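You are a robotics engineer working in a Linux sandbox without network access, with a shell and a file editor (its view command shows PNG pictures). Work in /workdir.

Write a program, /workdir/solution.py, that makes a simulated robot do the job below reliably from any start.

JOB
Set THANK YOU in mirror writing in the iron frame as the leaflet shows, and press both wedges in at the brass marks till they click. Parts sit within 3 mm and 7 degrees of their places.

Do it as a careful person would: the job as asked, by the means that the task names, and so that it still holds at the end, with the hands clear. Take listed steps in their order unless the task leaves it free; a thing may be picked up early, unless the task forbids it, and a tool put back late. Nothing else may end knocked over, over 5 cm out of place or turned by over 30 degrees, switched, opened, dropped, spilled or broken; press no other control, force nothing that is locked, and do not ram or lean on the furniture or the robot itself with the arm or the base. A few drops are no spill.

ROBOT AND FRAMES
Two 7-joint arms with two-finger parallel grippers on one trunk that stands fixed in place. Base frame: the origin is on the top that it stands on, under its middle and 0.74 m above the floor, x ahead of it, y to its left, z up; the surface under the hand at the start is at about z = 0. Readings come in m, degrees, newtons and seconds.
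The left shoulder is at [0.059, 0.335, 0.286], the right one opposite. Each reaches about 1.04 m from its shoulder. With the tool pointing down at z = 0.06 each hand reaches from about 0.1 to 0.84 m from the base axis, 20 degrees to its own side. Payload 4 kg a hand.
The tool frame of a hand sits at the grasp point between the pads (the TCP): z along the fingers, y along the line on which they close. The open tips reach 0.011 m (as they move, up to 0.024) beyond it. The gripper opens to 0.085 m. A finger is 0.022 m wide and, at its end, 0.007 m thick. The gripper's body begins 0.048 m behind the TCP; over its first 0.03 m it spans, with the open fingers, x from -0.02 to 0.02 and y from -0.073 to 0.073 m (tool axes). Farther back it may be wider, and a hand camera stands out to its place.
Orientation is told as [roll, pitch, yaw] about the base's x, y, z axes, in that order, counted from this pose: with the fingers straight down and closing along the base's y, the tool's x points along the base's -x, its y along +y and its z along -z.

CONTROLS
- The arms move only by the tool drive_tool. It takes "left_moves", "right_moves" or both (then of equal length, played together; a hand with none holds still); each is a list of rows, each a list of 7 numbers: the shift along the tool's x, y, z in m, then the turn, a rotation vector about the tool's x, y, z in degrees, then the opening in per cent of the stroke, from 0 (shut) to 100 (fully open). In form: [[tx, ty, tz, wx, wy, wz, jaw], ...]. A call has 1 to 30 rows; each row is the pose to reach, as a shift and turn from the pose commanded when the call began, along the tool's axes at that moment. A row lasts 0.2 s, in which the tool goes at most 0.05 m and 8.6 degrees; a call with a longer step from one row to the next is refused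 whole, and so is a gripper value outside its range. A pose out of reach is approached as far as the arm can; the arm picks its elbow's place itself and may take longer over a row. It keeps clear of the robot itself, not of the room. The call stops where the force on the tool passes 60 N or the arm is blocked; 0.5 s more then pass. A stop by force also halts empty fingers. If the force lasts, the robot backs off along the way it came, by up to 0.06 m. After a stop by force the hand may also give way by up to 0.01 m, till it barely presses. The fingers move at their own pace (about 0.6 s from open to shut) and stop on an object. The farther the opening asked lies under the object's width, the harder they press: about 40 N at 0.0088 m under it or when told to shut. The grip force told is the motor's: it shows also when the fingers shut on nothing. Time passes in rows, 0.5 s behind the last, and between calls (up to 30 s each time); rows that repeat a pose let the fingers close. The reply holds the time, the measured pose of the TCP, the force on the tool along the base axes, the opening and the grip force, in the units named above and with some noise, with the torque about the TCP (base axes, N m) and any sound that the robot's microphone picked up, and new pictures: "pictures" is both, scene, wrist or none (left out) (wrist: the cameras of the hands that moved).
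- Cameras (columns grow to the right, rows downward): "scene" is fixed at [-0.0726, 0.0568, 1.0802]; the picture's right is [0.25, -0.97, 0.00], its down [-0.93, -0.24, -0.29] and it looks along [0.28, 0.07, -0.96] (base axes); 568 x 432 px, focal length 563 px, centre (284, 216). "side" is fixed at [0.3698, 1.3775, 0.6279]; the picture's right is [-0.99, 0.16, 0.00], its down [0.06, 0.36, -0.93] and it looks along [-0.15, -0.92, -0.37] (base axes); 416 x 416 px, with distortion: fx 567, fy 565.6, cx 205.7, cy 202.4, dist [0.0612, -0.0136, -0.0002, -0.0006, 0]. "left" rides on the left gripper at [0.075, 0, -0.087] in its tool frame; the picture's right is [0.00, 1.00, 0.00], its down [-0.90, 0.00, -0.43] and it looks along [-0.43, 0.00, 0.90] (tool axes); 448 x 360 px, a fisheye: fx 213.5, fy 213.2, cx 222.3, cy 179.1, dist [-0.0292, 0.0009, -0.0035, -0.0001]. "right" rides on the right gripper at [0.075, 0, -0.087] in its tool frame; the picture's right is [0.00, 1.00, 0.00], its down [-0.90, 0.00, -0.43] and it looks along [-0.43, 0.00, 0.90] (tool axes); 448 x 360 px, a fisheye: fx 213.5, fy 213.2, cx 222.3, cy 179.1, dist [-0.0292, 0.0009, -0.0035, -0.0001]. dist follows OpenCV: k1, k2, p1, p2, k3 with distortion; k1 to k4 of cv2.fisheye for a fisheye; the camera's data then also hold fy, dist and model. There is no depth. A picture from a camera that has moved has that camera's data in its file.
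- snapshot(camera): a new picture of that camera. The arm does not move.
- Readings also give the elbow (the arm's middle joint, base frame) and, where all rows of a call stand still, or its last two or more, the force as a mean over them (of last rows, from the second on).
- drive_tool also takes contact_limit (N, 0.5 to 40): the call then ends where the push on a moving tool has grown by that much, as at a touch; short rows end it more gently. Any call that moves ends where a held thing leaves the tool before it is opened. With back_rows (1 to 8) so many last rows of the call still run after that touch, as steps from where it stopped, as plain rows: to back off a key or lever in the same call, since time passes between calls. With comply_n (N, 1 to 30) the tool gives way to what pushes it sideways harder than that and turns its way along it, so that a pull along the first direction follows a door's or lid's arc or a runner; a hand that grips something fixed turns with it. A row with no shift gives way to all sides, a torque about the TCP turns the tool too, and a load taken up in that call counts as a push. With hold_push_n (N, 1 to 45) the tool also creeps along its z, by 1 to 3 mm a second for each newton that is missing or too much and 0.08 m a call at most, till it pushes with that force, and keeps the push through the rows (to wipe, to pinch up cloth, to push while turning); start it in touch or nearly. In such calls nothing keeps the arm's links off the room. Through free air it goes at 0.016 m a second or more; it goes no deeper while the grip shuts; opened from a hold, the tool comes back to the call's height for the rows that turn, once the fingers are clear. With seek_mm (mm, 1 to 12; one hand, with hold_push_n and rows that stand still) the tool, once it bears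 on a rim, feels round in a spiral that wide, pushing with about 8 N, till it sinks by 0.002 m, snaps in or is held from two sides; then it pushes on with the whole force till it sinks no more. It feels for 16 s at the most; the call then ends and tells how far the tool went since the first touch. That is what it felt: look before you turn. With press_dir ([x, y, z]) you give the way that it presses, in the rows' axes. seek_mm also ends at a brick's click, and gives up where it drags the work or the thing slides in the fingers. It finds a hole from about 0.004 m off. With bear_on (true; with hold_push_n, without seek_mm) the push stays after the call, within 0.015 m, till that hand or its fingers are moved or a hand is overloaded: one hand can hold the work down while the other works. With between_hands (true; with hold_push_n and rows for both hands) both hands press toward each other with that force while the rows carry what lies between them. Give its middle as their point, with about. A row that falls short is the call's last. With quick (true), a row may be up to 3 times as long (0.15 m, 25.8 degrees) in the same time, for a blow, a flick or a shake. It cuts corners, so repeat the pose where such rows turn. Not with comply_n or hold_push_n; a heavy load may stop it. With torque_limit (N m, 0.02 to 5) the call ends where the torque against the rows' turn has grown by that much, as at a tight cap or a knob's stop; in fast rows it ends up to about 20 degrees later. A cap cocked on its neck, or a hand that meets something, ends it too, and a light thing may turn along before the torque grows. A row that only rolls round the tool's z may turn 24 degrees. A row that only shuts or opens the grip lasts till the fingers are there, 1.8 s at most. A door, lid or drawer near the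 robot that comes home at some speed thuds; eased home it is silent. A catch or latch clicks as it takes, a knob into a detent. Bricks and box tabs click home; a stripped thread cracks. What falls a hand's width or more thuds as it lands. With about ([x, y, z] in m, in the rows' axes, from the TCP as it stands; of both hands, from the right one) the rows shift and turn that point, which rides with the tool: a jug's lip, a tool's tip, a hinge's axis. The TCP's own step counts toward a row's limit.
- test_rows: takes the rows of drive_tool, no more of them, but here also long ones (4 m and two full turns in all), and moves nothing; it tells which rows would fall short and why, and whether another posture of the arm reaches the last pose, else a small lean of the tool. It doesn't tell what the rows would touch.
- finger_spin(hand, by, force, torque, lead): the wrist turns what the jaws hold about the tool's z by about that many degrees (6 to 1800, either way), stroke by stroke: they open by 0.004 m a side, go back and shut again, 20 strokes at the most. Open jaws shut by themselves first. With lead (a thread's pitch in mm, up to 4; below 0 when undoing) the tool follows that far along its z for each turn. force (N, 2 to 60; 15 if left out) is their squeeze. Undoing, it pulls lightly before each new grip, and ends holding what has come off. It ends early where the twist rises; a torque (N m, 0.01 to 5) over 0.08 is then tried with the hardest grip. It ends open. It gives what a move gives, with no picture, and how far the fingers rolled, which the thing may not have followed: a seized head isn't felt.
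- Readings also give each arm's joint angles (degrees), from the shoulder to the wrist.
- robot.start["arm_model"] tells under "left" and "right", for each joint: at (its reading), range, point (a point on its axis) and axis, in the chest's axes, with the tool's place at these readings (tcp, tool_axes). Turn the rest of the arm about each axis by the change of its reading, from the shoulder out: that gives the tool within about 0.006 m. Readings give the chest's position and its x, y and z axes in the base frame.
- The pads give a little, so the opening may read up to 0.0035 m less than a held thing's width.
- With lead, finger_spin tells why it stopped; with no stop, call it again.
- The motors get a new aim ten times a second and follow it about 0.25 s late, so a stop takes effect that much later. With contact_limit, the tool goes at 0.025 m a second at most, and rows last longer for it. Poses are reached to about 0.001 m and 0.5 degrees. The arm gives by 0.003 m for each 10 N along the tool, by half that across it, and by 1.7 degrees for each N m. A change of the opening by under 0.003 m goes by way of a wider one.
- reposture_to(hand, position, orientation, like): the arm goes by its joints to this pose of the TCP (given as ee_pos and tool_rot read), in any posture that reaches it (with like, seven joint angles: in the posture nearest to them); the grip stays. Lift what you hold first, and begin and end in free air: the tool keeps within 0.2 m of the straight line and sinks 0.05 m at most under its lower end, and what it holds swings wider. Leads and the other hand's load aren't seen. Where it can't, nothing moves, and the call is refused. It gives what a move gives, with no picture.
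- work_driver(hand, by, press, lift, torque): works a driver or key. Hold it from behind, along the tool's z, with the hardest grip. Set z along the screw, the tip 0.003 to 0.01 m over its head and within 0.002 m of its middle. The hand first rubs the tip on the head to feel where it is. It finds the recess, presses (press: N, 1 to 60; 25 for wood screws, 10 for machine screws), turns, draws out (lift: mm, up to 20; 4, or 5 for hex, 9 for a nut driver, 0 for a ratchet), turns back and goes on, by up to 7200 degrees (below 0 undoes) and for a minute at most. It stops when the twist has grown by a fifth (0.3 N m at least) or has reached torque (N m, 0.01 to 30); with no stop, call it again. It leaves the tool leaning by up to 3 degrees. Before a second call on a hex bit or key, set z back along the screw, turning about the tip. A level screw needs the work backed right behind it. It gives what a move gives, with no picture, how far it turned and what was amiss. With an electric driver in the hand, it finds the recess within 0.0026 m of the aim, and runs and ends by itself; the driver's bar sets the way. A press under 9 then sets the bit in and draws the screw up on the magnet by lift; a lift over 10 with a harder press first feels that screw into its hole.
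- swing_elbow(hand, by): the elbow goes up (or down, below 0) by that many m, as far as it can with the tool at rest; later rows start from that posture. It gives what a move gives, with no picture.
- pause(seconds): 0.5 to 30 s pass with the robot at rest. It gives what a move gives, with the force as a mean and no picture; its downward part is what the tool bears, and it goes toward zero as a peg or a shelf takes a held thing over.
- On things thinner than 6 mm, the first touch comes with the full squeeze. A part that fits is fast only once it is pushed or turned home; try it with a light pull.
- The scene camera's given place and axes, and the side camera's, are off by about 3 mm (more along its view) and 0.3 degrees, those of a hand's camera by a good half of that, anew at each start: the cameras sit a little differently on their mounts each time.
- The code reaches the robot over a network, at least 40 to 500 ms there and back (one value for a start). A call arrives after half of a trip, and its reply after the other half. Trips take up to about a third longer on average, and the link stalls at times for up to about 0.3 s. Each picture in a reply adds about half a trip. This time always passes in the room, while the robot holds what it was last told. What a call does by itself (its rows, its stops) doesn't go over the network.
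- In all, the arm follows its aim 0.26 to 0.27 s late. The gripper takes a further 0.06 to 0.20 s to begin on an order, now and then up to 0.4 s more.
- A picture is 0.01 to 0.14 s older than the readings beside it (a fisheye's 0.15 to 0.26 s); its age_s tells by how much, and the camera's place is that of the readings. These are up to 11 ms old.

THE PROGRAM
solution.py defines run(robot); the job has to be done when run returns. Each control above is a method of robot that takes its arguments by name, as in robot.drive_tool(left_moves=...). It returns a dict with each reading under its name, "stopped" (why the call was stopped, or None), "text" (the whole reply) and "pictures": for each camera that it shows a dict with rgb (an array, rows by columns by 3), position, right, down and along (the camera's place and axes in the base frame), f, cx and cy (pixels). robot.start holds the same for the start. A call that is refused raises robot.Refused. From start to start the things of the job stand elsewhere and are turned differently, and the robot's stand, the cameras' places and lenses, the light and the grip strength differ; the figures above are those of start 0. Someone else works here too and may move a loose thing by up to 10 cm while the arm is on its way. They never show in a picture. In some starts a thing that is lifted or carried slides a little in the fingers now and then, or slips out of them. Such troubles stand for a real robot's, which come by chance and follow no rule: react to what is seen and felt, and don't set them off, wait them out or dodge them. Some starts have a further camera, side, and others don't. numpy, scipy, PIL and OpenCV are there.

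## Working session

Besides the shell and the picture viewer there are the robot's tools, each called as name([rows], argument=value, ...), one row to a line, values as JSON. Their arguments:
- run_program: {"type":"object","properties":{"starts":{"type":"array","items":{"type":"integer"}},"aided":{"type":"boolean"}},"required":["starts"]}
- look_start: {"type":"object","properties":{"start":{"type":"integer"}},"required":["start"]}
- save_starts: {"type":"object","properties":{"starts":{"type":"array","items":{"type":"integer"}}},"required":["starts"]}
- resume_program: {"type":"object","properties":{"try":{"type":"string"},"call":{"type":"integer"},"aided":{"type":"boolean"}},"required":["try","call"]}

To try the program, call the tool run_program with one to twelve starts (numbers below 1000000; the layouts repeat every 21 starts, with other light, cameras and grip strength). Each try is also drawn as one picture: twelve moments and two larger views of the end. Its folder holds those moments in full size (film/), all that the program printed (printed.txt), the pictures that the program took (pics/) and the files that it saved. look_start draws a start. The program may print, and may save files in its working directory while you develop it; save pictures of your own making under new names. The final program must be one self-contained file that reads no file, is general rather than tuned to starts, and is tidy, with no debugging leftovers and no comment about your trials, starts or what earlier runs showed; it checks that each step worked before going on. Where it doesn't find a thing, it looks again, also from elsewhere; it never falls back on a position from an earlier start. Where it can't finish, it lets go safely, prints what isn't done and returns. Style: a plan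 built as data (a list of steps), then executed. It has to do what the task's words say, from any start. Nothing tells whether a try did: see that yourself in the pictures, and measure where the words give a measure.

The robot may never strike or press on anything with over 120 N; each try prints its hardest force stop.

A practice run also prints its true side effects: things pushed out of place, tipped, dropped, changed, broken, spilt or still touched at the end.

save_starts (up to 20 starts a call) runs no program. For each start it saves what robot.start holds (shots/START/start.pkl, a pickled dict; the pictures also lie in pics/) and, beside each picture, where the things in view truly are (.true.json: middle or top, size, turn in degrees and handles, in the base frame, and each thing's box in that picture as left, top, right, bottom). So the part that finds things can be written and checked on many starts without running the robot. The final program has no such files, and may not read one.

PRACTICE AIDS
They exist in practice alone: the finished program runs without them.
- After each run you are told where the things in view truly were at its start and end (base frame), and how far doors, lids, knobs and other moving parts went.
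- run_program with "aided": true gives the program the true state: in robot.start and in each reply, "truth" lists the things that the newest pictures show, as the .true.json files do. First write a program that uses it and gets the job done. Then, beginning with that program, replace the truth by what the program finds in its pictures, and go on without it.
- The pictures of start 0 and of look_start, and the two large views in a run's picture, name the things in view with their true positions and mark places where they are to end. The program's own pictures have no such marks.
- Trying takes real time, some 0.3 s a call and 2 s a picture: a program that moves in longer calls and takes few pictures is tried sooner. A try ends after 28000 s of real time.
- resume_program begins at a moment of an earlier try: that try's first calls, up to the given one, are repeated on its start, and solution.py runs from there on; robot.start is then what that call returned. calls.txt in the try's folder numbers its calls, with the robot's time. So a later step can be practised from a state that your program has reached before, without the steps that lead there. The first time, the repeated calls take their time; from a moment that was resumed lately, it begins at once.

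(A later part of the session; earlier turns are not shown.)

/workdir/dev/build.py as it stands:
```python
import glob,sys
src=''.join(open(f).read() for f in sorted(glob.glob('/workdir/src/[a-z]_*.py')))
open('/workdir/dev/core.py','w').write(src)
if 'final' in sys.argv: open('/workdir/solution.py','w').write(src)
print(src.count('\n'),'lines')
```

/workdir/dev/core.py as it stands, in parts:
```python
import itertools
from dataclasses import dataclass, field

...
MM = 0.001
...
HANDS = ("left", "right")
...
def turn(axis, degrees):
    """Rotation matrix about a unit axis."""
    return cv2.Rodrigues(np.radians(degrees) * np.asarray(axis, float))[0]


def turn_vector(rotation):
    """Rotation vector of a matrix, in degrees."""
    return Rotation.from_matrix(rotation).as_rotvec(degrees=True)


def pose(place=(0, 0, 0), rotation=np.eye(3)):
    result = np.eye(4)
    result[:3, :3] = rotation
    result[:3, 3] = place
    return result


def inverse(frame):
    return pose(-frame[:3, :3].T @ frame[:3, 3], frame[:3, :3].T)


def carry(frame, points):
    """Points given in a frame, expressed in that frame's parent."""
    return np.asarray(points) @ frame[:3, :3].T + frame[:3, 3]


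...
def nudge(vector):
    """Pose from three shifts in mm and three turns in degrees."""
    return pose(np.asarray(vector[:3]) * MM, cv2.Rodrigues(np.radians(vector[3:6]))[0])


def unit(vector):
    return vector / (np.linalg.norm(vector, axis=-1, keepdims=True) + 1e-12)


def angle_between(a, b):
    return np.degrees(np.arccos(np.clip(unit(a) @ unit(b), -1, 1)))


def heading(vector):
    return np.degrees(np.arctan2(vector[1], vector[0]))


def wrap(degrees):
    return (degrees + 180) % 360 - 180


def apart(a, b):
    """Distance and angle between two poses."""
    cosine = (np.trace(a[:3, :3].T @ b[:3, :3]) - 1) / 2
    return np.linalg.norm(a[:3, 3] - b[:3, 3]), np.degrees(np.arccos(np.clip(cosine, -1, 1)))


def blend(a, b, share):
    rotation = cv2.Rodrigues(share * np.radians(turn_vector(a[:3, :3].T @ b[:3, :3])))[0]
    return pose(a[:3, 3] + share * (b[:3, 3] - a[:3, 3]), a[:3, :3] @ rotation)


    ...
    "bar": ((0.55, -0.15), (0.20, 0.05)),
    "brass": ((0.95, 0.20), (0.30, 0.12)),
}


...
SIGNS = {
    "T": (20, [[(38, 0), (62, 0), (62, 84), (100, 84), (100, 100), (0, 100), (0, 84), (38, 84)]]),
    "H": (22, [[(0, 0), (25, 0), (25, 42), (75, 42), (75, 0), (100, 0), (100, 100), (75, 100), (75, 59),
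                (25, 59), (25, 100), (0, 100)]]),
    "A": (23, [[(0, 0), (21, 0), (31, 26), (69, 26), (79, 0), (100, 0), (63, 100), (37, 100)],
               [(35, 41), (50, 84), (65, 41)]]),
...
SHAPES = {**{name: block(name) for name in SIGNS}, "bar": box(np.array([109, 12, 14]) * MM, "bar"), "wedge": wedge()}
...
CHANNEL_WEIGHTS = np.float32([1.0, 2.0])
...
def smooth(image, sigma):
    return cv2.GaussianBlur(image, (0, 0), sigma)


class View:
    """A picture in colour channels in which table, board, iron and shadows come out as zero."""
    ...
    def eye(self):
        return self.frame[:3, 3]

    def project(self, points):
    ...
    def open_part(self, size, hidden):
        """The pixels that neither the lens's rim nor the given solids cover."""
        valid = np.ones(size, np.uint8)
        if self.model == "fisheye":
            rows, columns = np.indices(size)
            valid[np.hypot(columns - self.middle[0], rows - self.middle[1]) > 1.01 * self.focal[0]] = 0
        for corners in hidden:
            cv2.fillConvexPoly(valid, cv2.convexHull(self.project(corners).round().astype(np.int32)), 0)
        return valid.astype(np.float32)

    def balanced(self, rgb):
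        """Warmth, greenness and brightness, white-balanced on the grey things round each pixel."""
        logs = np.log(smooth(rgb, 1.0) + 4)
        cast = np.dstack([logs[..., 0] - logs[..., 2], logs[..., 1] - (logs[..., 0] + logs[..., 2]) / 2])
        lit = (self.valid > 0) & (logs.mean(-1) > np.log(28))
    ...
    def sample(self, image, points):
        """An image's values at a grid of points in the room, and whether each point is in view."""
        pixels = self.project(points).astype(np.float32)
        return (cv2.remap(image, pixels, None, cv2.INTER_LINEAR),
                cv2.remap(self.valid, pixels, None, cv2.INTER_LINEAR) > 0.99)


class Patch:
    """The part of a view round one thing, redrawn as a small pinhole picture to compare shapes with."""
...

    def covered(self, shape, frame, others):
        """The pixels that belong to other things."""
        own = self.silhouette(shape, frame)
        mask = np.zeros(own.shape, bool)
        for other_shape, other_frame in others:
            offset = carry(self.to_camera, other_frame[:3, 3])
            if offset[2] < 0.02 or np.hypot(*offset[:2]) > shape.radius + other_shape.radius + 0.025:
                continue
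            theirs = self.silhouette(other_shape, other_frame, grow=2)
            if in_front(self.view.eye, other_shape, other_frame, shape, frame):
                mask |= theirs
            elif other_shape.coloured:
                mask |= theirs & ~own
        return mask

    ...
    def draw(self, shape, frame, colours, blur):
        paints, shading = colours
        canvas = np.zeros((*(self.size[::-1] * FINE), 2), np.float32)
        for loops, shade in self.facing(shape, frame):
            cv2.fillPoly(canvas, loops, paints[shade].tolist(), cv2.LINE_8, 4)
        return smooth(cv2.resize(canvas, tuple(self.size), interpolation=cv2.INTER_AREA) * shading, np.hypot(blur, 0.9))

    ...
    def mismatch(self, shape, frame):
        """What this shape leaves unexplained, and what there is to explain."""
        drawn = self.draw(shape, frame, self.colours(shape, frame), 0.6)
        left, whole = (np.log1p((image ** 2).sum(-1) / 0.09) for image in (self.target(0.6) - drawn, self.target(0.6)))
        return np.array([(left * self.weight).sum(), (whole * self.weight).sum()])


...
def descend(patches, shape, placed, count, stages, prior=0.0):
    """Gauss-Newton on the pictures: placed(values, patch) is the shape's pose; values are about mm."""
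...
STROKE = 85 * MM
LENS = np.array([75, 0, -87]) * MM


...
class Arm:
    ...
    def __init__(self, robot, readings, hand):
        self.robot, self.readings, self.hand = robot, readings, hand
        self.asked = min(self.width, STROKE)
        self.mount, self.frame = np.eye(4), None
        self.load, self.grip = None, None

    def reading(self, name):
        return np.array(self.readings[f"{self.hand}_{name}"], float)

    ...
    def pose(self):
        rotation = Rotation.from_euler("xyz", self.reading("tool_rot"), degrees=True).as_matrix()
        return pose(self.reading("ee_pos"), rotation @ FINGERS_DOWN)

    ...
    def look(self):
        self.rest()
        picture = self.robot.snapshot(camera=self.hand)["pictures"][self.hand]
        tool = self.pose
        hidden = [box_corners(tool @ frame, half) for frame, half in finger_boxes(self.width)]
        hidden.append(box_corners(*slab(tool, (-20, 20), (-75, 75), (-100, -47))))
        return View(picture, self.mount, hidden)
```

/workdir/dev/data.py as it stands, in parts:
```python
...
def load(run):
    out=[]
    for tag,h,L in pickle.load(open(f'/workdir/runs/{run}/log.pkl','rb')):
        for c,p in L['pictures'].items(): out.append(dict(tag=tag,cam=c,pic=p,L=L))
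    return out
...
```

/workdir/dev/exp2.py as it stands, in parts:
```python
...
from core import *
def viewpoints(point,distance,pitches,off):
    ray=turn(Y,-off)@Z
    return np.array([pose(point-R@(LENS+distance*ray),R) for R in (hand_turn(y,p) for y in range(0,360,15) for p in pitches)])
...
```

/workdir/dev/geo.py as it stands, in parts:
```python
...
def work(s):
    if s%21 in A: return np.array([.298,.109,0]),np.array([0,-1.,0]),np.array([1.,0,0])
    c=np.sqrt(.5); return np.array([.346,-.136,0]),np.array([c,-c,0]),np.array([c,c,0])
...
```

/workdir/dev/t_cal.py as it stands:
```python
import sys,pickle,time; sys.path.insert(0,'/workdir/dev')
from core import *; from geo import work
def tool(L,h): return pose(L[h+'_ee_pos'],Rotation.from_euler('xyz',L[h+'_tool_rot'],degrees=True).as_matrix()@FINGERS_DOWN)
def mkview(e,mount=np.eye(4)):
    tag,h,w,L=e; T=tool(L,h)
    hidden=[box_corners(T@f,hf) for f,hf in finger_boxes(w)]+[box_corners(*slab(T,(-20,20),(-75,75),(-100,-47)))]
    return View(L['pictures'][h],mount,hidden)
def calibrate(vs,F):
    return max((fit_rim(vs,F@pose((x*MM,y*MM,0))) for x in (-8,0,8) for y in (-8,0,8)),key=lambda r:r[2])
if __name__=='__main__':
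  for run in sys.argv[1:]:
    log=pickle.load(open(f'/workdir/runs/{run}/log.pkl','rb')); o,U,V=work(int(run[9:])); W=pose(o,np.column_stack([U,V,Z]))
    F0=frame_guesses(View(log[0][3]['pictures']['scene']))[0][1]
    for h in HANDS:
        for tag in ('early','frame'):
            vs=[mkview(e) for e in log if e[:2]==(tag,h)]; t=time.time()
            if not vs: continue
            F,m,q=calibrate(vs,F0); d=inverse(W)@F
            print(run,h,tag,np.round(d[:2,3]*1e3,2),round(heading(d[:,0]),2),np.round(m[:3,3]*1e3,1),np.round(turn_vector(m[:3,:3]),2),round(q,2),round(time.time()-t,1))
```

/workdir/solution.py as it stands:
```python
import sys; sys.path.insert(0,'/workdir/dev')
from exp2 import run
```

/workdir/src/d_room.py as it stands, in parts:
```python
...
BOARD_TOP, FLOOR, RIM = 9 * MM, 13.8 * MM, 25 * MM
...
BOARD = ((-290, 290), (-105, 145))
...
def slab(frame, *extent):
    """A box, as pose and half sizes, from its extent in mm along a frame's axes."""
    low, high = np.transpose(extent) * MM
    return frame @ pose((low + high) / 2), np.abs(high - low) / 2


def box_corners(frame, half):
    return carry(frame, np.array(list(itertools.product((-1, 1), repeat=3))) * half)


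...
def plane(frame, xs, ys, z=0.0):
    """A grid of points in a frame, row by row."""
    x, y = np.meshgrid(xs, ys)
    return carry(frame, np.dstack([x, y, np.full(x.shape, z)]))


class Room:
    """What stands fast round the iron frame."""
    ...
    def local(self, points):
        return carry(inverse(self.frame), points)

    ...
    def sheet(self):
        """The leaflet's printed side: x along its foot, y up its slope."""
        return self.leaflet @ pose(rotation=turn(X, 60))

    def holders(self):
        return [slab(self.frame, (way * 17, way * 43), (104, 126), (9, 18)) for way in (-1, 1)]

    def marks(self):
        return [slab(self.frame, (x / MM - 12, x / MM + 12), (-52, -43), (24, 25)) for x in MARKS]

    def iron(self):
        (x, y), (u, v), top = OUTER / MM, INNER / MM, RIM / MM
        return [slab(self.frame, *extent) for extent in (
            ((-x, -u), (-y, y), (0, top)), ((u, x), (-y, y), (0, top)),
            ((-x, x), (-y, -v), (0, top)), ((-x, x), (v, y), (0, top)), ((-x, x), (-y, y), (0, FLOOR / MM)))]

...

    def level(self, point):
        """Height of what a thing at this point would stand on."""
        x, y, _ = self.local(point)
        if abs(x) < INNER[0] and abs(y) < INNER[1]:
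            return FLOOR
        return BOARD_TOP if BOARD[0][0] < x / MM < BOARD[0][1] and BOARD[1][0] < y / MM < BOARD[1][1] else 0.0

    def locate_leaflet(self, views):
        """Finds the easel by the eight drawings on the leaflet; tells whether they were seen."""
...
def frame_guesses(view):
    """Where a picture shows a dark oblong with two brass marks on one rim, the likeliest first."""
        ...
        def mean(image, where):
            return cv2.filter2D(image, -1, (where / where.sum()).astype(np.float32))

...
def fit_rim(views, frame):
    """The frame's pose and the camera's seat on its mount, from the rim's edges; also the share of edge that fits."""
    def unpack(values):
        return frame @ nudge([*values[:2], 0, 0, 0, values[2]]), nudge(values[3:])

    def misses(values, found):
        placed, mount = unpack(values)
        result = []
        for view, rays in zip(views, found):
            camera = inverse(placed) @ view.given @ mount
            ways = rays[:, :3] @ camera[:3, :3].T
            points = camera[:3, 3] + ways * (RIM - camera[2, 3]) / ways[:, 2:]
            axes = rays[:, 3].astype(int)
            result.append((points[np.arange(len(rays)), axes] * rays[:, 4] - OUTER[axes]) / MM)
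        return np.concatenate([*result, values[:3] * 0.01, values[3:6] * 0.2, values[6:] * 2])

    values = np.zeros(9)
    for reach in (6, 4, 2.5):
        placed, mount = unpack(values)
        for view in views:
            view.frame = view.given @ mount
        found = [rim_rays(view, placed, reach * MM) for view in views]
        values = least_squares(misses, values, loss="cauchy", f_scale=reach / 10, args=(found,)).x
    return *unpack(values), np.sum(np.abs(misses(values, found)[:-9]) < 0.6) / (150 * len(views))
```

View /workdir/view/a.png

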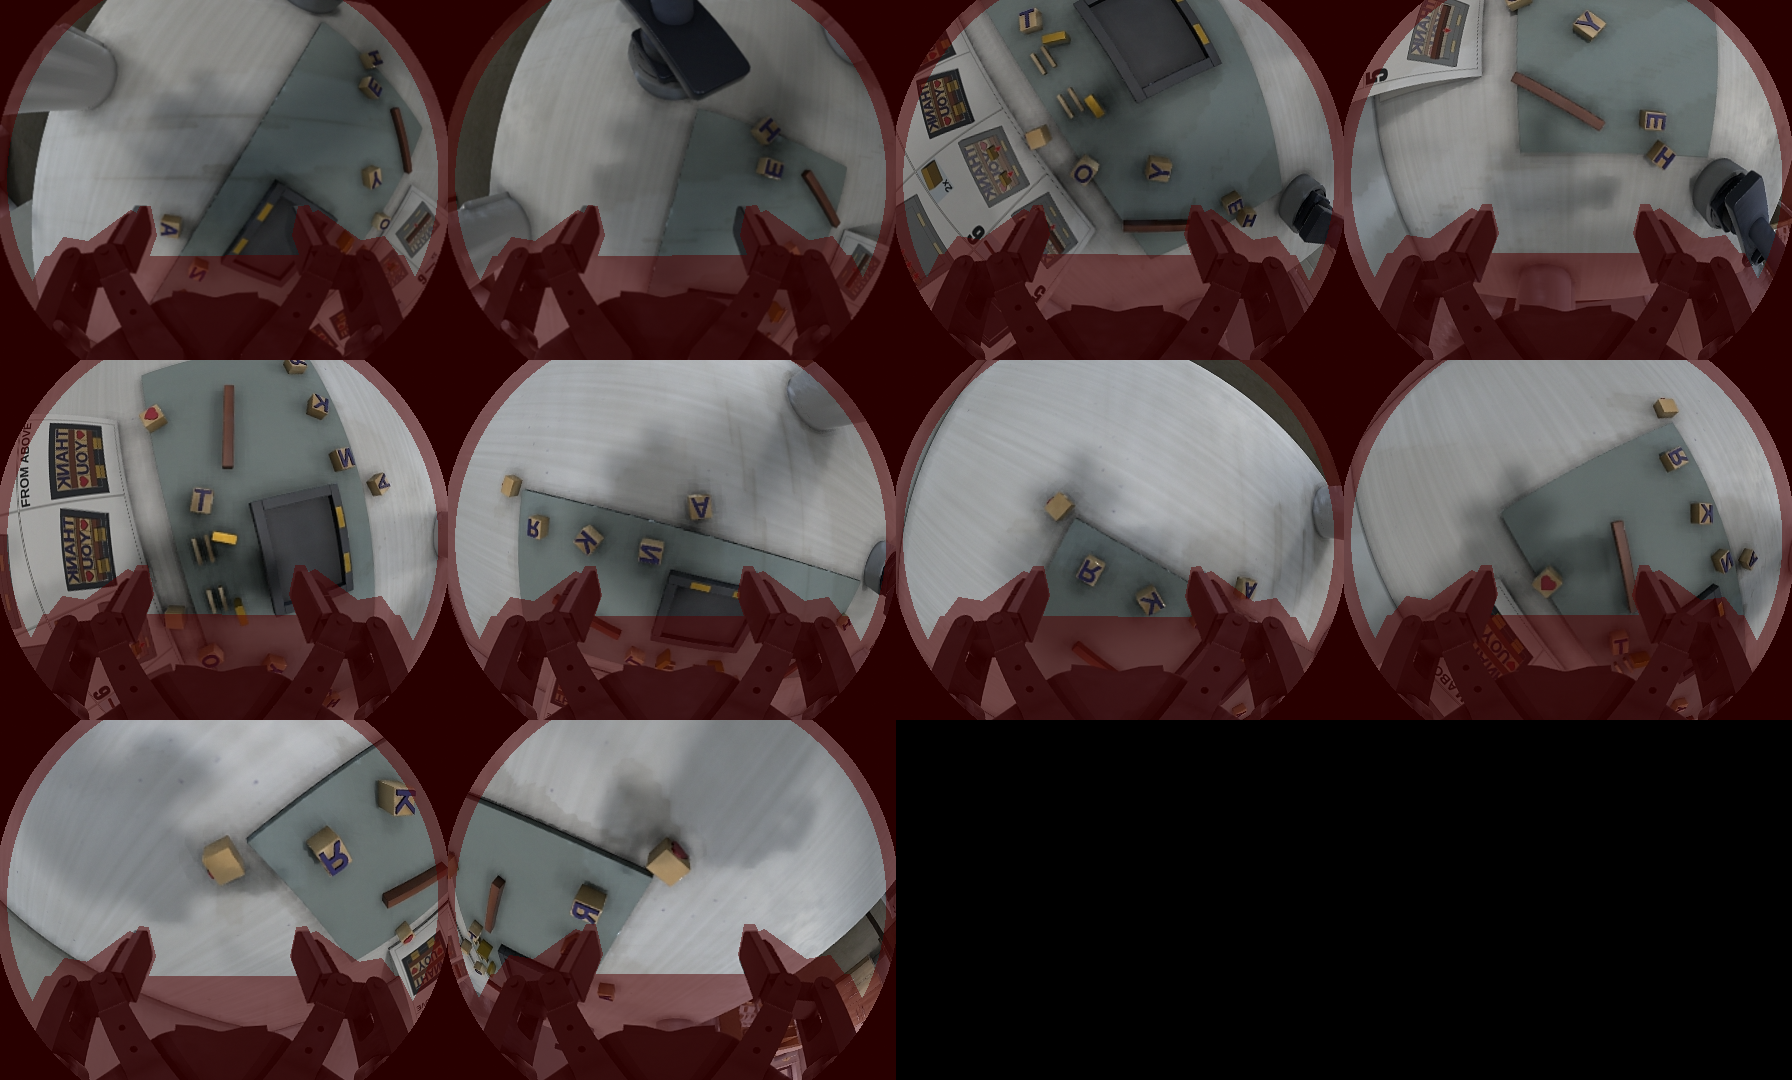

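```bash
cd /workdir && python - <<'EOF'
s=open('src/d_room.py').read()
s=s.replace('''        return np.concatenate([*result, values[:3] * 0.01, values[3:6] * 0.2, values[6:] * 2])
''','''        return np.concatenate(result)

    def costs(values, found, scale):
        miss = misses(values, found)
        softened = np.sign(miss) * scale * np.sqrt(np.log1p((miss / scale) ** 2))
        return np.concatenate([softened, values * (0.01, 0.01, 0.01, 0.4, 0.4, 0.4, 5, 5, 5)])
''')
s=s.replace('least_squares(misses, values, loss="cauchy", f_scale=reach / 10, args=(found,)).x','least_squares(costs, values, ftol=1e-4, args=(found, reach / 8)).x')
s=s.replace('misses(values, found)[:-9])','misses(values, found))')
open('src/d_room.py','w').write(s)
EOF
python dev/build.py; python dev/t_cal.py 007_start0 007_start1; python - <<'EOF'
import sys; sys.path.insert(0,'/workdir/dev')
from t_cal import *
log=pickle.load(open('/workdir/runs/007_start1/log.pkl','rb'))
for e in log[1:]:
    if e[0]=='frame':
        d=inverse(tool(e[3],e[1]))@mkview(e).given
        print(e[1],np.round(d[:3,3]*1e3,1),np.round(turn_vector(d[:3,:3]),2), e[3]['chest position'])
EOF
```

```text
789 lines
007_start0 left early [ 1.09 -0.37] 0.01 [ 1.7  1.  -2.5] [-0.04  0.09  0.03] 0.9 1.1
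007_start0 left frame [ 1.12 -0.44] 0.02 [ 1.5  0.9 -2.3] [-0.13  0.06  0.  ] 0.9 1.1
007_start0 right early [-0.27 -0.72] -0.05 [ 0.9  1.  -1.5] [-0.08  0.02 -0.02] 0.71 1.2
007_start0 right frame [-0.27 -0.67] -0.07 [ 0.9  0.9 -1.6] [-0.08 -0.   -0.02] 0.8 1.1
007_start1 left early [ 0.59 -0.68] 0.05 [ 2.4  2.4 -5.7] [-0.02  0.08 -0.01] 0.59 1.0
007_start1 left frame [ 0.53 -1.35] 0.03 [ 3.   1.9 -6.2] [-0.11  0.03 -0.05] 0.76 1.1
007_start1 right early [-0.61 -1.  ] -0.22 [ 0.3 -0.2  1.3] [-0.01  0.08  0.06] 0.75 0.8
007_start1 right frame [-0.76 -1.01] -0.23 [ 0.4 -0.3  1.2] [-0.05  0.03  0.02] 0.82 0.7
left [ 73.7   0.5 -87.2] [-19.95 -20.06  88.41] [0.0002, 0.0001, 0.2858]
left [ 74.9   1.1 -87. ] [-20.02 -20.04  88.34] [0.0002, 0.0001, 0.2858]
left [ 76.1   0.4 -86.8] [-20.07 -19.98  88.42] [0.0002, 0.0001, 0.2858]
left [ 74.7  -1.1 -87.1] [-19.89 -19.85  88.45] [0.0002, 0.0001, 0.2858]
right [ 76.   -0.6 -87.9] [-19.95 -19.93  88.47] [0.0002, 0.0001, 0.2858]
right [ 75.1  -0.9 -87.9] [-19.89 -20.1   88.33] [0.0002, 0.0001, 0.2858]
right [ 74.9   0.1 -88.2] [-20.01 -20.12  88.41] [0.0002, 0.0001, 0.2858]
right [ 75.3   0.9 -88.1] [-20.04 -19.96  88.36] [0.0002, 0.0001, 0.2858]
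```

```bash
cd /workdir && python - <<'EOF'
import sys; sys.path.insert(0,'/workdir/dev')
from t_cal import *
for run in ('007_start0','007_start1'):
  log=pickle.load(open(f'/workdir/runs/{run}/log.pkl','rb'))
  for e in log[1:]:
    if e[0] in('frame','survey','close'):
        T=tool(e[3],e[1]); g=mkview(e).given; d=inverse(T)@g
        print(run[-1],e[1],e[0],np.round(T[:3,3],2),np.round((g[:3,3]-carry(T,LENS))*1e3,1),np.round(turn_vector(g[:3,:3]@(T[:3,:3]@turn(Y,-25.5)@turn(Z,90)).T),2))
EOF
```

```text
0 left frame [0.27 0.07 0.09] [-0.7 -0.9  0.1] [ 0.03 -0.04  0.04]
0 left frame [0.26 0.11 0.1 ] [-0.6 -1.2  0.2] [-0.07 -0.07 -0.04]
0 left frame [0.29 0.16 0.09] [-1.1 -0.8  0.2] [-0.02 -0.02 -0.04]
0 left frame [0.32 0.11 0.1 ] [-0.8 -0.7  0.3] [ 0.   -0.02  0.01]
0 left survey [0.41 0.2  0.16] [-0.7 -0.9  0.1] [-0.01 -0.03  0.  ]
0 left survey [0.41 0.4  0.16] [-0.5 -1.2  0.1] [-0.02 -0.05  0.  ]
0 left survey [0.11 0.46 0.14] [-0.7 -0.9 -0.1] [-0.02 -0.06 -0.03]
0 left survey [0.39 0.1  0.14] [-0.5 -1.1  0.1] [-0.07 -0.08  0.03]
0 left survey [ 0.21 -0.11  0.14] [-0.9 -1.1  0.4] [-0.05 -0.01 -0.01]
0 left close [0.43 0.26 0.08] [-0.4 -0.6  0.1] [-0.03  0.03 -0.07]
0 left close [0.43 0.26 0.08] [-0.7 -0.8  0.1] [-0.03 -0.02 -0.03]
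0 right frame [0.34 0.11 0.09] [-0.8  0.4  1.2] [-0.01  0.01 -0.01]
0 right frame [0.3  0.08 0.1 ] [-1.   0.5  1. ] [-0.01 -0.01 -0.05]
0 right frame [0.25 0.08 0.09] [-0.9  0.7  1.1] [-0.04  0.01 -0.05]
0 right frame [0.28 0.14 0.1 ] [-1.1  0.6  1.1] [-0.04 -0.04 -0.01]
0 right survey [0.1  0.17 0.15] [-1.   0.7  1.1] [-0.1  -0.01 -0.02]
0 right survey [0.11 0.03 0.16] [-0.6  0.7  1.2] [-0.04 -0.05 -0.05]
0 right survey [ 0.32 -0.12  0.15] [-0.6  0.5  1. ] [-0.07 -0.02 -0.04]
0 right close [0.17 0.14 0.09] [-0.5  0.3  1. ] [-0.02 -0.01  0.01]
0 right close [0.18 0.11 0.09] [-0.7  0.6  1. ] [-0.07 -0.05 -0.01]
1 left frame [ 0.32 -0.18  0.09] [-0.2 -1.4 -0.2] [ 0.03  0.07 -0.03]
1 left frame [ 0.32 -0.14  0.1 ] [-0.3 -1.  -0. ] [0.03 0.03 0.03]
1 left frame [ 0.34 -0.1   0.09] [-0.1 -1.2  0.1] [ 0.02  0.06 -0.05]
1 left frame [ 0.38 -0.15  0.1 ] [-0.  -1.1  0.1] [ 0.08  0.15 -0.04]
1 left survey [ 0.23 -0.19  0.15] [ 0.1 -1.1  0.3] [ 0.04  0.14 -0.04]
1 left survey [ 0.13 -0.09  0.14] [-0.1 -1.  -0. ] [ 0.03  0.08 -0.01]
1 right frame [ 0.39 -0.18  0.09] [-0.9  0.1  1.2] [ 0.06  0.05 -0.08]
1 right frame [ 0.34 -0.17  0.1 ] [-0.9  0.3  0.9] [0.04 0.13 0.02]
1 right frame [ 0.3  -0.14  0.09] [-0.4 -0.   1.2] [ 0.07  0.09 -0.04]
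1 right frame [ 0.36 -0.12  0.1 ] [-0.9 -0.   1.1] [0.01 0.05 0.03]
1 right survey [0.34 0.01 0.16] [-1.1 -0.3  1.1] [ 0.05  0.06 -0.03]
1 right survey [0.21 0.13 0.16] [-0.9  0.   1.3] [-0.01  0.04 -0.06]
1 right survey [ 0.43 -0.08  0.14] [-1.  -0.1  1. ] [ 0.01  0.04 -0.05]
1 right survey [ 0.33 -0.26  0.15] [-0.8  0.2  0.8] [-0.02  0.12 -0.  ]
1 right survey [ 0.44 -0.36  0.14] [-0.8 -0.   1. ] [-0.05  0.07  0.04]
1 right survey [ 0.57 -0.21  0.14] [-0.8 -0.   1.1] [0.03 0.09 0.03]
1 right close [ 0.51 -0.43  0.08] [-1.  -0.1  0.8] [ 0.04  0.09 -0.01]
1 right close [ 0.48 -0.43  0.09] [-0.7 -0.1  0.8] [-0.    0.06  0.02]
```

```bash
cd /workdir
python - <<'EOF'
s=open('src/c_pictures.py').read()
s=s.replace('''        for corners in hidden:
            cv2.fillConvexPoly(valid, cv2.convexHull(self.project(corners).round().astype(np.int32)), 0)
        return valid.astype(np.float32)
''','''        for corners in hidden:
            self.blank(valid, corners)
        return valid.astype(np.float32)

    def blank(self, image, points):
        """Sets to zero what a solid with these corners covers of an image."""
        cv2.fillConvexPoly(image, cv2.convexHull(self.project(points).round().astype(np.int32)), 0)
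''')
s=s.replace('''    def covered(self, shape, frame, others):''','''    def plain(self):
        """The same patch with all colours alike."""
        twin = copy.copy(self)
        strength = np.linalg.norm(self.colour, axis=-1) / (self.light + 0.1)
        twin.light = np.ones_like(self.light)
        twin.colour = np.dstack([np.clip(2 * strength - 0.2, 0, 0.5), 0 * strength])
        return twin

    def covered(self, shape, frame, others):''')
open('src/c_pictures.py','w').write(s)
s=open('src/a_geometry.py').read()
s=s.replace('import itertools\n','import copy\nimport itertools\n')
open('src/a_geometry.py','w').write(s)
s=open('src/b_shapes.py').read()
s=s.replace('''    "brass": ((0.95, 0.20), (0.30, 0.12)),
''','''    "brass": ((0.95, 0.20), (0.30, 0.12)),
    "any": ((0.47, 0.0), (0.03, 0.0)),
''')
open('src/b_shapes.py','w').write(s)
s=open('src/e_arms.py').read()
s=s.replace('''        self.mount, self.frame = np.eye(4), None
''','''        self.lens = carry(inverse(self.pose), readings["pictures"][hand]["position"])
        self.mount = np.eye(4)
''')
s=s.replace('''LENS = np.array([75, 0, -87]) * MM
''','')
s=s.replace('''        hidden.append(box_corners(*slab(tool, (-20, 20), (-75, 75), (-100, -47))))
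        return View(picture, self.mount, hidden)''','''        hidden.append(box_corners(*slab(tool, (-20, 20), (-75, 75), (-100, -58))))
        return View({**picture, "position": carry(tool, self.lens)}, self.mount, hidden)''')
open('src/e_arms.py','w').write(s)
s=open('src/d_room.py').read()
s=s.replace('0.4, 0.4, 0.4, 5, 5, 5','0.4, 0.4, 0.25, 5, 5, 5')
s=s.replace('''    def level(self, point):''','''    def scenery(self, point):
        """The fixtures that can hide a thing at this point or be taken for a part of it."""
        near = np.clip(self.local(point)[:2, None] / MM + (-45, 45), *np.transpose(BOARD)[..., None])
        grey = self.iron()[:4] + ([slab(self.frame, *near, (0, BOARD_TOP / MM))] if np.ptp(near, axis=1).all() else [])
        return [(box(2 * half, "any", coloured), frame)
                for coloured, boxes in ((False, grey), (True, self.holders() + self.marks())) for frame, half in boxes]

    def hide_leaflet(self, view):
        for left, low in itertools.product(range(-210, 210, 60), range(20, 300, 70)):
            view.blank(view.valid, box_corners(*slab(self.sheet, (left, left + 61), (low, low + 71), (0, 0))))

    def level(self, point):''')
open('src/d_room.py','w').write(s)
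EOF
cat > src/f_parts.py <<'EOF'


# ---------------------------------------------------------------- finding the parts

CUBE = box(np.array([22, 24, 22]) * MM, "any")
CUBE_TURNS = Rotation.create_group("O").as_matrix().round()
HALF_TURN = np.diag([-1.0, -1.0, 1.0])
COARSE, SHARP = [(1.6, 4), (0.7, 2)], [(0.8, 3), (0, 4)]
# The ways in which a thing can rest, each as a turn from upright, with how unlikely it is.
RESTS = {
    "bar": [(np.eye(3), 1.0), (turn(X, 90), 1.0), (turn(Y, 90), 1.1)],
    "wedge": [(np.eye(3), 1.0), (turn(X, 90), 1.0), (turn(Y, 90), 1.0), (turn(X, 180), 1.2)],
}


def kind_of(name):
    return name if name in RESTS else "block"


def symmetries(name):
    """The turns that leave a thing looking the same."""
    if name == "bar":
        return [np.eye(3), HALF_TURN, np.diag([1.0, -1.0, -1.0]), np.diag([-1.0, 1.0, -1.0])]
    return [np.eye(3), HALF_TURN] if name in ("H", "N", "O", "wedge") else [np.eye(3)]


def turn_off(name, frame, goal):
    """By how many degrees a thing is turned from a pose."""
    return min(apart(frame @ pose(rotation=same), goal)[1] for same in symmetries(name))


@dataclass(eq=False)
class Part:
    name: str
    pose: np.ndarray
    misfit: float = 0.0  # the share of its colour in the pictures that its shape leaves unexplained
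    flat: bool = True  # it rests on one face
    lead: float = 0.0  # how much worse the next best reading of the pictures is
    views: list = field(default_factory=list)

    @property
    def shape(self):
        return SHAPES[self.name]

    @property
    def place(self):
        return self.pose[:3, 3]

    @property
    def box(self):
        return self.pose, self.shape.half

    @property
    def tilt(self):
        return min(angle_between(self.pose[:3, :3] @ same[:, 2], Z) for same in symmetries(self.name))


def resting(shape, frame, level):
    """The nearest pose in which a shape lies flat at this height."""
    axis = np.abs(frame[2, :3]).argmax()
    up = frame[:3, axis] * np.sign(frame[2, axis])
    rotation = turn(unit(np.cross(up, Z)), angle_between(up, Z)) @ frame[:3, :3]
    return pose((*frame[:2, 3], level + shape.half[axis]), rotation)


def misfit(patches, shape, frame):
    left, whole = sum(patch.mismatch(shape, frame) for patch in patches)
    return left / (whole + 1e-6)


def slide(patches, shape, frame, stages):
    """Fits a shape that stays flat on what it rests on."""
    scale = np.degrees(MM / np.linalg.norm(shape.half * np.sqrt(1 - np.minimum(frame[2, :3] ** 2, 1))))

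    def placed(values, _=None):
        return pose(frame[:3, 3] + (values[0] * MM, values[1] * MM, 0), turn(Z, values[2] * scale) @ frame[:3, :3])

    return placed(descend(patches, shape, placed, 3, stages))


def tumble(patches, shape, frame, stages):
    """Fits a shape that may lie in any way."""
    scale = np.append([1, 1, 1], np.degrees(MM / np.sqrt(shape.radius ** 2 - shape.half ** 2)))

    def placed(values, _=None):
        return frame @ nudge(values * scale)

    return placed(descend(patches, shape, placed, 6, stages))


class Finder:
    """Reads parts out of pictures, by drawing their shapes and comparing."""

    def __init__(self, room):
        self.room = room

    def patches(self, views, shape, frame, known, count=3, margin=9 * MM):
        """The patches of the views that show this spot best."""
        place = frame[:3, 3]
        others = self.room.scenery(place) + [(part.shape, part.pose) for part in known]
        ahead = [view for view in views if angle_between(place - view.eye, view.frame[:3, 2]) < 60]
        ahead.sort(key=lambda view: np.linalg.norm(place - view.eye))
        patches = (Patch(view, shape, frame, margin, others) for view in ahead)
        return list(itertools.islice((patch for patch in patches if patch.share > 0.45), count))

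    def settle(self, patches, name, frame, loose):
        """A part fitted closely, flat on its support unless a free pose fits clearly better."""
        shape = SHAPES[name]
        frame = tumble(patches, shape, frame, SHARP) if loose else frame
        flat = slide(patches, shape, resting(shape, frame, self.room.level(frame[:3, 3])), SHARP)
        part = Part(name, flat, misfit(patches, shape, flat))
        distance, angle = apart(frame, flat)
        if loose and (angle > 6 or distance > 5 * MM) and misfit(patches, shape, frame) < 0.85 * part.misfit:
            part = Part(name, frame, misfit(patches, shape, frame), flat=False)
        return part

    def leanings(self, shape, frame):
        """Poses in which a thing near the board's edge may lean on it."""
        x, y, _ = self.room.local(frame[:3, 3]) / MM
        (left, right), (near, far) = BOARD
        result = []
        for beyond, outward in ((left - x, -X), (x - right, X), (near - y, -Y), (y - far, Y)):
            outward = self.room.frame[:3, :3] @ outward
            reach = np.abs(outward @ frame[:3, :3]) @ shape.half
            if abs(beyond) * MM < reach + 4 * MM:
                rotation = turn(np.cross(Z, outward), min(25, np.degrees(BOARD_TOP / reach))) @ frame[:3, :3]
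                result.append(pose((*frame[:2, 3], np.abs(rotation[2]) @ shape.half), rotation))
        return result

    def block_readings(self, place, views, known):
        start = resting(CUBE, pose(place), self.room.level(place))
        patches = self.patches(views, CUBE, start, known)
        if not patches:
            return []
        plain = [patch.plain() for patch in patches]

        def best(frames):
            return min(frames, key=lambda frame: misfit(plain, CUBE, frame))

        flat = best([slide(plain, CUBE, start @ pose(rotation=turn(Z, yaw)), COARSE) for yaw in (0, 45, 90, 135)])
        free = best([tumble(plain, CUBE, frame, COARSE) for frame in [flat, *self.leanings(CUBE, flat)]])
        loose = misfit(plain, CUBE, free) < 0.8 * misfit(plain, CUBE, flat)
        trials = []
        for name, rotation in itertools.product(SIGNS, CUBE_TURNS):
            if len(symmetries(name)) == 1 or tuple(rotation[:, 0]) > (0, 0, 0):
                frame = (free if loose else flat) @ pose(rotation=rotation) @ pose(0.5 * MM * Z)
                frame = frame if loose else resting(SHAPES[name], frame, self.room.level(frame[:3, 3]))
                trials.append((misfit(patches[:2], SHAPES[name], frame), name, frame))
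        trials.sort(key=lambda trial: trial[0])
        return [self.settle(patches, name, frame, loose) for _, name, frame in trials[:5]]

    def plain_readings(self, name, place, yaws, views, known):
        shape, level = SHAPES[name], self.room.level(place)
        patches = self.patches(views, shape, resting(shape, pose(place, turn(Z, yaws[0])), level), known, margin=15 * MM)
        if not patches:
            return []
        readings = []
        for rest, odds in RESTS[name]:
            frames = [resting(shape, pose(place, turn(Z, yaw) @ rest), level) for yaw in yaws]
            frames.sort(key=lambda frame: misfit(patches, shape, frame))
            frame = slide(patches, shape, frames[0], COARSE)
            for flat in (frame, pose(frame[:3, 3], HALF_TURN @ frame[:3, :3]))[:2 if name == "wedge" else 1]:
                starts = [flat] + [tumble(patches, shape, lean, COARSE) for lean in self.leanings(shape, flat)]
                part = self.settle(patches, name, min(starts, key=lambda start: misfit(patches, shape, start)), True)
                part.misfit *= odds
                readings.append(part)
        return readings

    def read(self, kind, place, views, known, yaw=0.0):
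        """The best reading of a thing of this kind at this spot, or None."""
        if kind == "block":
            readings = self.block_readings(place, views, known)
        else:
            readings = self.plain_readings(kind, place, [yaw] if kind == "bar" else range(0, 180, 15), views, known)
        if not readings:
            return None
        part, *rest = sorted(readings, key=lambda reading: reading.misfit)
        rivals = [other.misfit for other in rest
                  if other.name != part.name or turn_off(part.name, other.pose, part.pose) > 30]
        part.lead, part.views = min(rivals, default=1) / part.misfit - 1, list(views)
        return part

    def colour_map(self, views, known, xs, ys):
        """Warmth, greenness and strength of the colour that no known thing accounts for, on a grid over the table."""
        grid = plane(self.room.frame, xs, ys, 17 * MM)
        boxes = [part.box for part in known] + self.room.holders() + self.room.marks()
        total, count = 0.0, 1e-6
        for view in views:
            tint = view.channels[..., :2] * CHANNEL_WEIGHTS / (view.channels[..., 2:] + 15)
            image = np.dstack([tint, np.clip(7 * np.linalg.norm(tint, axis=-1) - 1, 0, 1)])
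            for frame, half in boxes:
                view.blank(image, box_corners(frame, half + 2 * MM))
            values, seen = view.sample(image, grid)
            distance = np.linalg.norm(grid - view.eye, axis=-1, keepdims=True)
            weight = seen[..., None] * (distance < 0.45) * ((view.eye[2] - 17 * MM) / distance ** 2) ** 4
            total, count = total + values * weight, count + weight
        return (total / count).astype(np.float32)

    def discover(self, views, known, area):
        """The parts that lie within an area of the table and are not known yet."""
        cell, found = 2 * MM, []
        xs, ys = (np.arange(low - 0.06, high + 0.06, cell) for low, high in area)
        fresh = np.zeros((len(ys), len(xs)), np.uint8)
        fresh[30:-30, 30:-30] = 1
        colours = self.colour_map(views, known, xs, ys)
        for _ in range(40):
            strength = smooth(colours[..., 2], 2) * fresh
            row, column = np.unravel_index(strength.argmax(), strength.shape)
            if strength[row, column] < 0.35:
                break
            cv2.circle(fresh, (int(column), int(row)), 6, 0, -1)
            readings = [self.read(kind, place, views, known + found, yaw)
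                        for kind, place, yaw in self.suspects(colours, xs, ys, row, column)]
            part = min(filter(None, readings), key=lambda reading: reading.misfit, default=None)
            if part and part.misfit < 0.5:
                found.append(part)
                colours = self.colour_map(views, known + found, xs, ys)
        return found

    def suspects(self, colours, xs, ys, row, column):
        """What a spot of colour may be: kind, place and heading."""
        grid = plane(self.room.frame, xs, ys)
        near = np.linalg.norm(grid - grid[row, column], axis=-1)
        weight = colours[..., 2] * (near < 15 * MM)
        place = np.tensordot(weight, grid, 2) / weight.sum()
        hue = np.degrees(np.arctan2(colours[..., 1], colours[..., 0]))
        brown, brass = (hue > -48) & (hue < -12), (hue > 8) & (hue < 45) & (colours[..., 0] > 0.5)
        result = [("block", place, 0.0)]
        if np.sum(weight * brass) > 0.3 * weight.sum():
            result.append(("wedge", place, 0.0))
        if np.sum(weight * brown) > 0.5 * weight.sum():
            labels, _ = ndimage.label(brown & (colours[..., 2] > 0.4) & (near < 0.12))
            points = grid[labels == np.bincount(labels.ravel(), (weight * (labels > 0)).ravel()).argmax()]
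            along = np.linalg.eigh(np.cov(points.T))[1][:, -1]
            ends = np.percentile((points - points.mean(0)) @ along, (2, 98))
            result.append(("bar", points.mean(0) + along * ends.mean(), heading(along)))
        return result
EOF
python dev/build.py
python - <<'EOF'
s=open('/workdir/dev/t_cal.py').read()
s=s.replace("(-100,-47)","(-100,-58)").replace("View(L['pictures'][h],mount,hidden)","View({**L['pictures'][h],'position':carry(T,np.array([.075,0,-.087]))},mount,hidden)")
open('/workdir/dev/t_cal.py','w').write(s)
s=open('/workdir/dev/exp2.py').read()
s=s.replace("def viewpoints","LENS=np.array([.075,0,-.087])\ndef viewpoints",1)
open('/workdir/dev/exp2.py','w').write(s)
EOF
cat > dev/t_find.py <<'EOF'
import sys; sys.path.insert(0,'/workdir/dev')
from t_cal import *; from data import sheet
def nm(t):
    n=t['name']; return n[7].upper() if n.startswith('letter') else 'heart' if 'heart' in n else 'bar' if 'bar' in n else 'wedge' if 'wedge' in n else None
def vis(c): return np.clip(128+np.dstack([c[...,0]*90-c[...,1]*30,c[...,1]*70,-c[...,0]*90-c[...,1]*30]),0,255).astype(np.uint8)
def show(p,S,F):
    d=p.draw(S,F,p.colours(S,F),0); w=(.5+.5*p.weight)[...,None]
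    return np.vstack([(vis(p.colour)*w).astype(np.uint8),vis(d),vis((p.colour-d)*2*p.weight[...,None])])
def prep(run):
    log=pickle.load(open(f'/workdir/runs/{run}/log.pkl','rb'))
    F0=frame_guesses(View(log[0][3]['pictures']['scene']))[0][1]; M={}; Fs=[]
    for h in HANDS:
        F,M[h],q=calibrate([mkview(e) for e in log if e[:2]==('frame',h)],F0); Fs.append(F)
    o,U,V=work(int(run[9:])); W=pose(o,np.column_stack([U,V,Z]))
    room=Room(blend(*Fs,.5))
    vs=[(e[0],mkview(e,M[e[1]])) for e in log if e[0] in('frame','survey','close')]
    ok=room.locate_leaflet([v for t,v in vs if t=='survey'])
    print(run,'frames',[np.round([*(inverse(W)@F)[:2,3]*1e3,heading((inverse(W)@F)[:,0])],2).tolist() for F in Fs],'leaflet',ok,np.round(room.local(room.leaflet[:3,3])*1e3))
    for t,v in vs: room.hide_leaflet(v)
    T={}
    for e in log:
        for t in e[3].get('truth',[]):
            if nm(t): T[nm(t),round(t['centre'][0],2),round(t['centre'][1],2)]=t
    return room,vs,list(T.values())
def report(parts,T,room,all=False):
    for t in T:
        p=min(parts,key=lambda p:np.linalg.norm(p.place-t['centre'])); d=(p.place-t['centre'])*1e3
        dy=wrap(heading(p.pose[:,0])-t['yaw']); dy=(dy+90)%180-90 if len(symmetries(p.name))>1 else dy
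        bad=p.name!=nm(t) or np.abs(d).max()>2 or abs(p.tilt-t['tilt'])>4 or (abs(dy)>4 and t['tilt']<60)
        if bad or all: print('  ','BAD' if bad else '',nm(t),t['tilt'],np.round(room.local(np.array(t['centre']))[:2],2),'->',p.name,np.round(d,1),'yaw',round(dy),'tilt',round(p.tilt),'flat',p.flat,'mis',round(p.misfit,2),'lead',round(p.lead,2))
    for p in parts:
        if min(np.linalg.norm(p.place-t['centre']) for t in T)>.01: print('   extra',p.name,np.round(room.local(p.place),3),round(p.misfit,2))
if __name__=='__main__':
  for run in sys.argv[1:]:
    room,vs,T=prep(run); f=Finder(room); t=time.time()
    views=[v for tag,v in vs if tag!='close']
    parts=f.discover(views,[],((-.45,.45),(-.3,.3))); print(len(parts),round(time.time()-t,1),'s')
    report(parts,T,room,True)
    ims=[]
    for p in parts:
        for pa in f.patches(views,p.shape,p.pose,[q for q in parts if q is not p],2): ims.append(cv2.resize(show(pa,p.shape,p.pose),(110,330)))
    sheet(ims,16)
EOF
python dev/t_find.py 007_start1 007_start0
```

```text
1051 lines
007_start1 frames [[-0.25, -0.41, 0.02], [-0.17, -0.47, -0.25]] leaflet True [ 16. 187.   0.]
16 59.4 s
   BAD T 0 [0.08 0.1 ] -> A [-1.  -0.2 -0.5] yaw 0 tilt 180 flat True mis 0.45 lead 0.0
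    H 0 [-0.29 -0.02] -> H [-0.3  0.1 -0.5] yaw -1 tilt 0 flat True mis 0.15 lead 0.85
    A 0 [ 0.06 -0.14] -> A [-1.3 -0.9 -0.5] yaw 0 tilt 0 flat True mis 0.09 lead 1.84
    N 0 [ 0.1  -0.07] -> N [-0.9 -0.6 -0.5] yaw 1 tilt 0 flat True mis 0.14 lead 1.03
    K 0 [ 0.17 -0.07] -> K [-0.6 -0.6 -0.5] yaw 1 tilt 0 flat True mis 0.11 lead 1.27
    bar 0 [-0.23  0.1 ] -> bar [-0.9 -0.6  0. ] yaw 0 tilt 0 flat True mis 0.08 lead 0.39
    heart 0 [0.2  0.14] -> heart [-0.  -1.  -0.5] yaw -1 tilt 0 flat True mis 0.1 lead 1.02
    Y 0 [-0.14  0.07] -> Y [ 0.3  0.8 -0.5] yaw 1 tilt 0 flat True mis 0.13 lead 0.65
    O 0 [-0.1   0.14] -> O [ 0.5  0.9 -0.5] yaw 0 tilt 0 flat True mis 0.09 lead 1.21
   BAD U 90 [-0.04  0.17] -> U [ 0.   2.4 -3.5] yaw 7 tilt 171 flat False mis 0.05 lead 0.01
    heart 90 [ 0.31 -0.11] -> heart [-0.6 -0.3  0. ] yaw 174 tilt 90 flat True mis 0.03 lead 0.2
    bar 0 [0.16 0.05] -> bar [-0.5 -0.5  0. ] yaw 0 tilt 0 flat True mis 0.05 lead 0.21
   BAD wedge 0 [-0.05  0.09] -> wedge [ 1.6  1.8 -0.5] yaw -41 tilt 83 flat False mis 0.08 lead 0.04
    wedge 0 [0.04 0.09] -> wedge [ 0.4 -0.1  0. ] yaw 1 tilt 0 flat True mis 0.07 lead 0.79
    E 0 [-0.24 -0.01] -> E [-0.2  0.1 -0.5] yaw 0 tilt 0 flat True mis 0.21 lead 0.95
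    R 0 [ 0.25 -0.06] -> R [ 0.1  0.3 -0.5] yaw 0 tilt 0 flat True mis 0.16 lead 1.31
007_start0 frames [[0.24, 0.38, 0.01], [0.37, 0.26, -0.09]] leaflet True [  0. 177.   0.]
16 53.0 s
    T 0 [-0.13 -0.17] -> T [-0.7  0.9 -0.5] yaw 1 tilt 0 flat True mis 0.05 lead 3.86
   BAD H 90 [-0.18  0.16] -> heart [-0.2  0.4  0. ] yaw 152 tilt 90 flat True mis 0.03 lead 0.13
    A 0 [-0.12 -0.05] -> A [-0.   0.4 -0.5] yaw 0 tilt 0 flat True mis 0.06 lead 2.92
   BAD N 23 [-0.02 -0.12] -> N [-0.1 -0.1 -2.5] yaw 0 tilt 90 flat True mis 0.45 lead 0.0
    K 0 [-0.05 -0.18] -> K [-0.7  0.6 -0.5] yaw -1 tilt 0 flat True mis 0.07 lead 4.53
    bar 0 [-0.24  0.08] -> bar [ 0.1 -0.5  0. ] yaw 0 tilt 0 flat True mis 0.13 lead 0.1
    heart 0 [0.11 0.1 ] -> heart [ 0.3 -0.8 -0.5] yaw 1 tilt 0 flat True mis 0.04 lead 3.42
    Y 0 [ 0.15 -0.09] -> Y [-0.4 -0.9 -0.5] yaw 0 tilt 0 flat True mis 0.06 lead 1.79
    O 0 [-0.18  0.09] -> O [ 0.3  0.  -0.5] yaw 1 tilt 0 flat True mis 0.11 lead 1.1
    U 0 [-0.21 -0.09] -> U [ 0.2  0.2 -0.5] yaw 1 tilt 0 flat True mis 0.11 lead 1.8
    heart 0 [ 0.27 -0.01] -> heart [-0.2  0.1 -0.5] yaw -1 tilt 0 flat True mis 0.07 lead 1.67
    bar 0 [0.28 0.12] -> bar [-0.7 -0.4  0. ] yaw 0 tilt 0 flat True mis 0.07 lead 0.62
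   BAD wedge 0 [-0.11  0.05] -> wedge [0.6 1.7 2.4] yaw -2 tilt 174 flat False mis 0.07 lead 0.03
    wedge 0 [0.   0.09] -> wedge [ 0.5 -0.4  0. ] yaw -1 tilt 0 flat True mis 0.09 lead 0.65
    R 0 [ 0.24 -0.07] -> R [ 0.3 -0.1 -0.5] yaw 2 tilt 0 flat True mis 0.18 lead 0.71
    E 0 [-0.25 -0.01] -> E [-0.  -0.1 -0.5] yaw -1 tilt 0 flat True mis 0.19 lead 1.22
```

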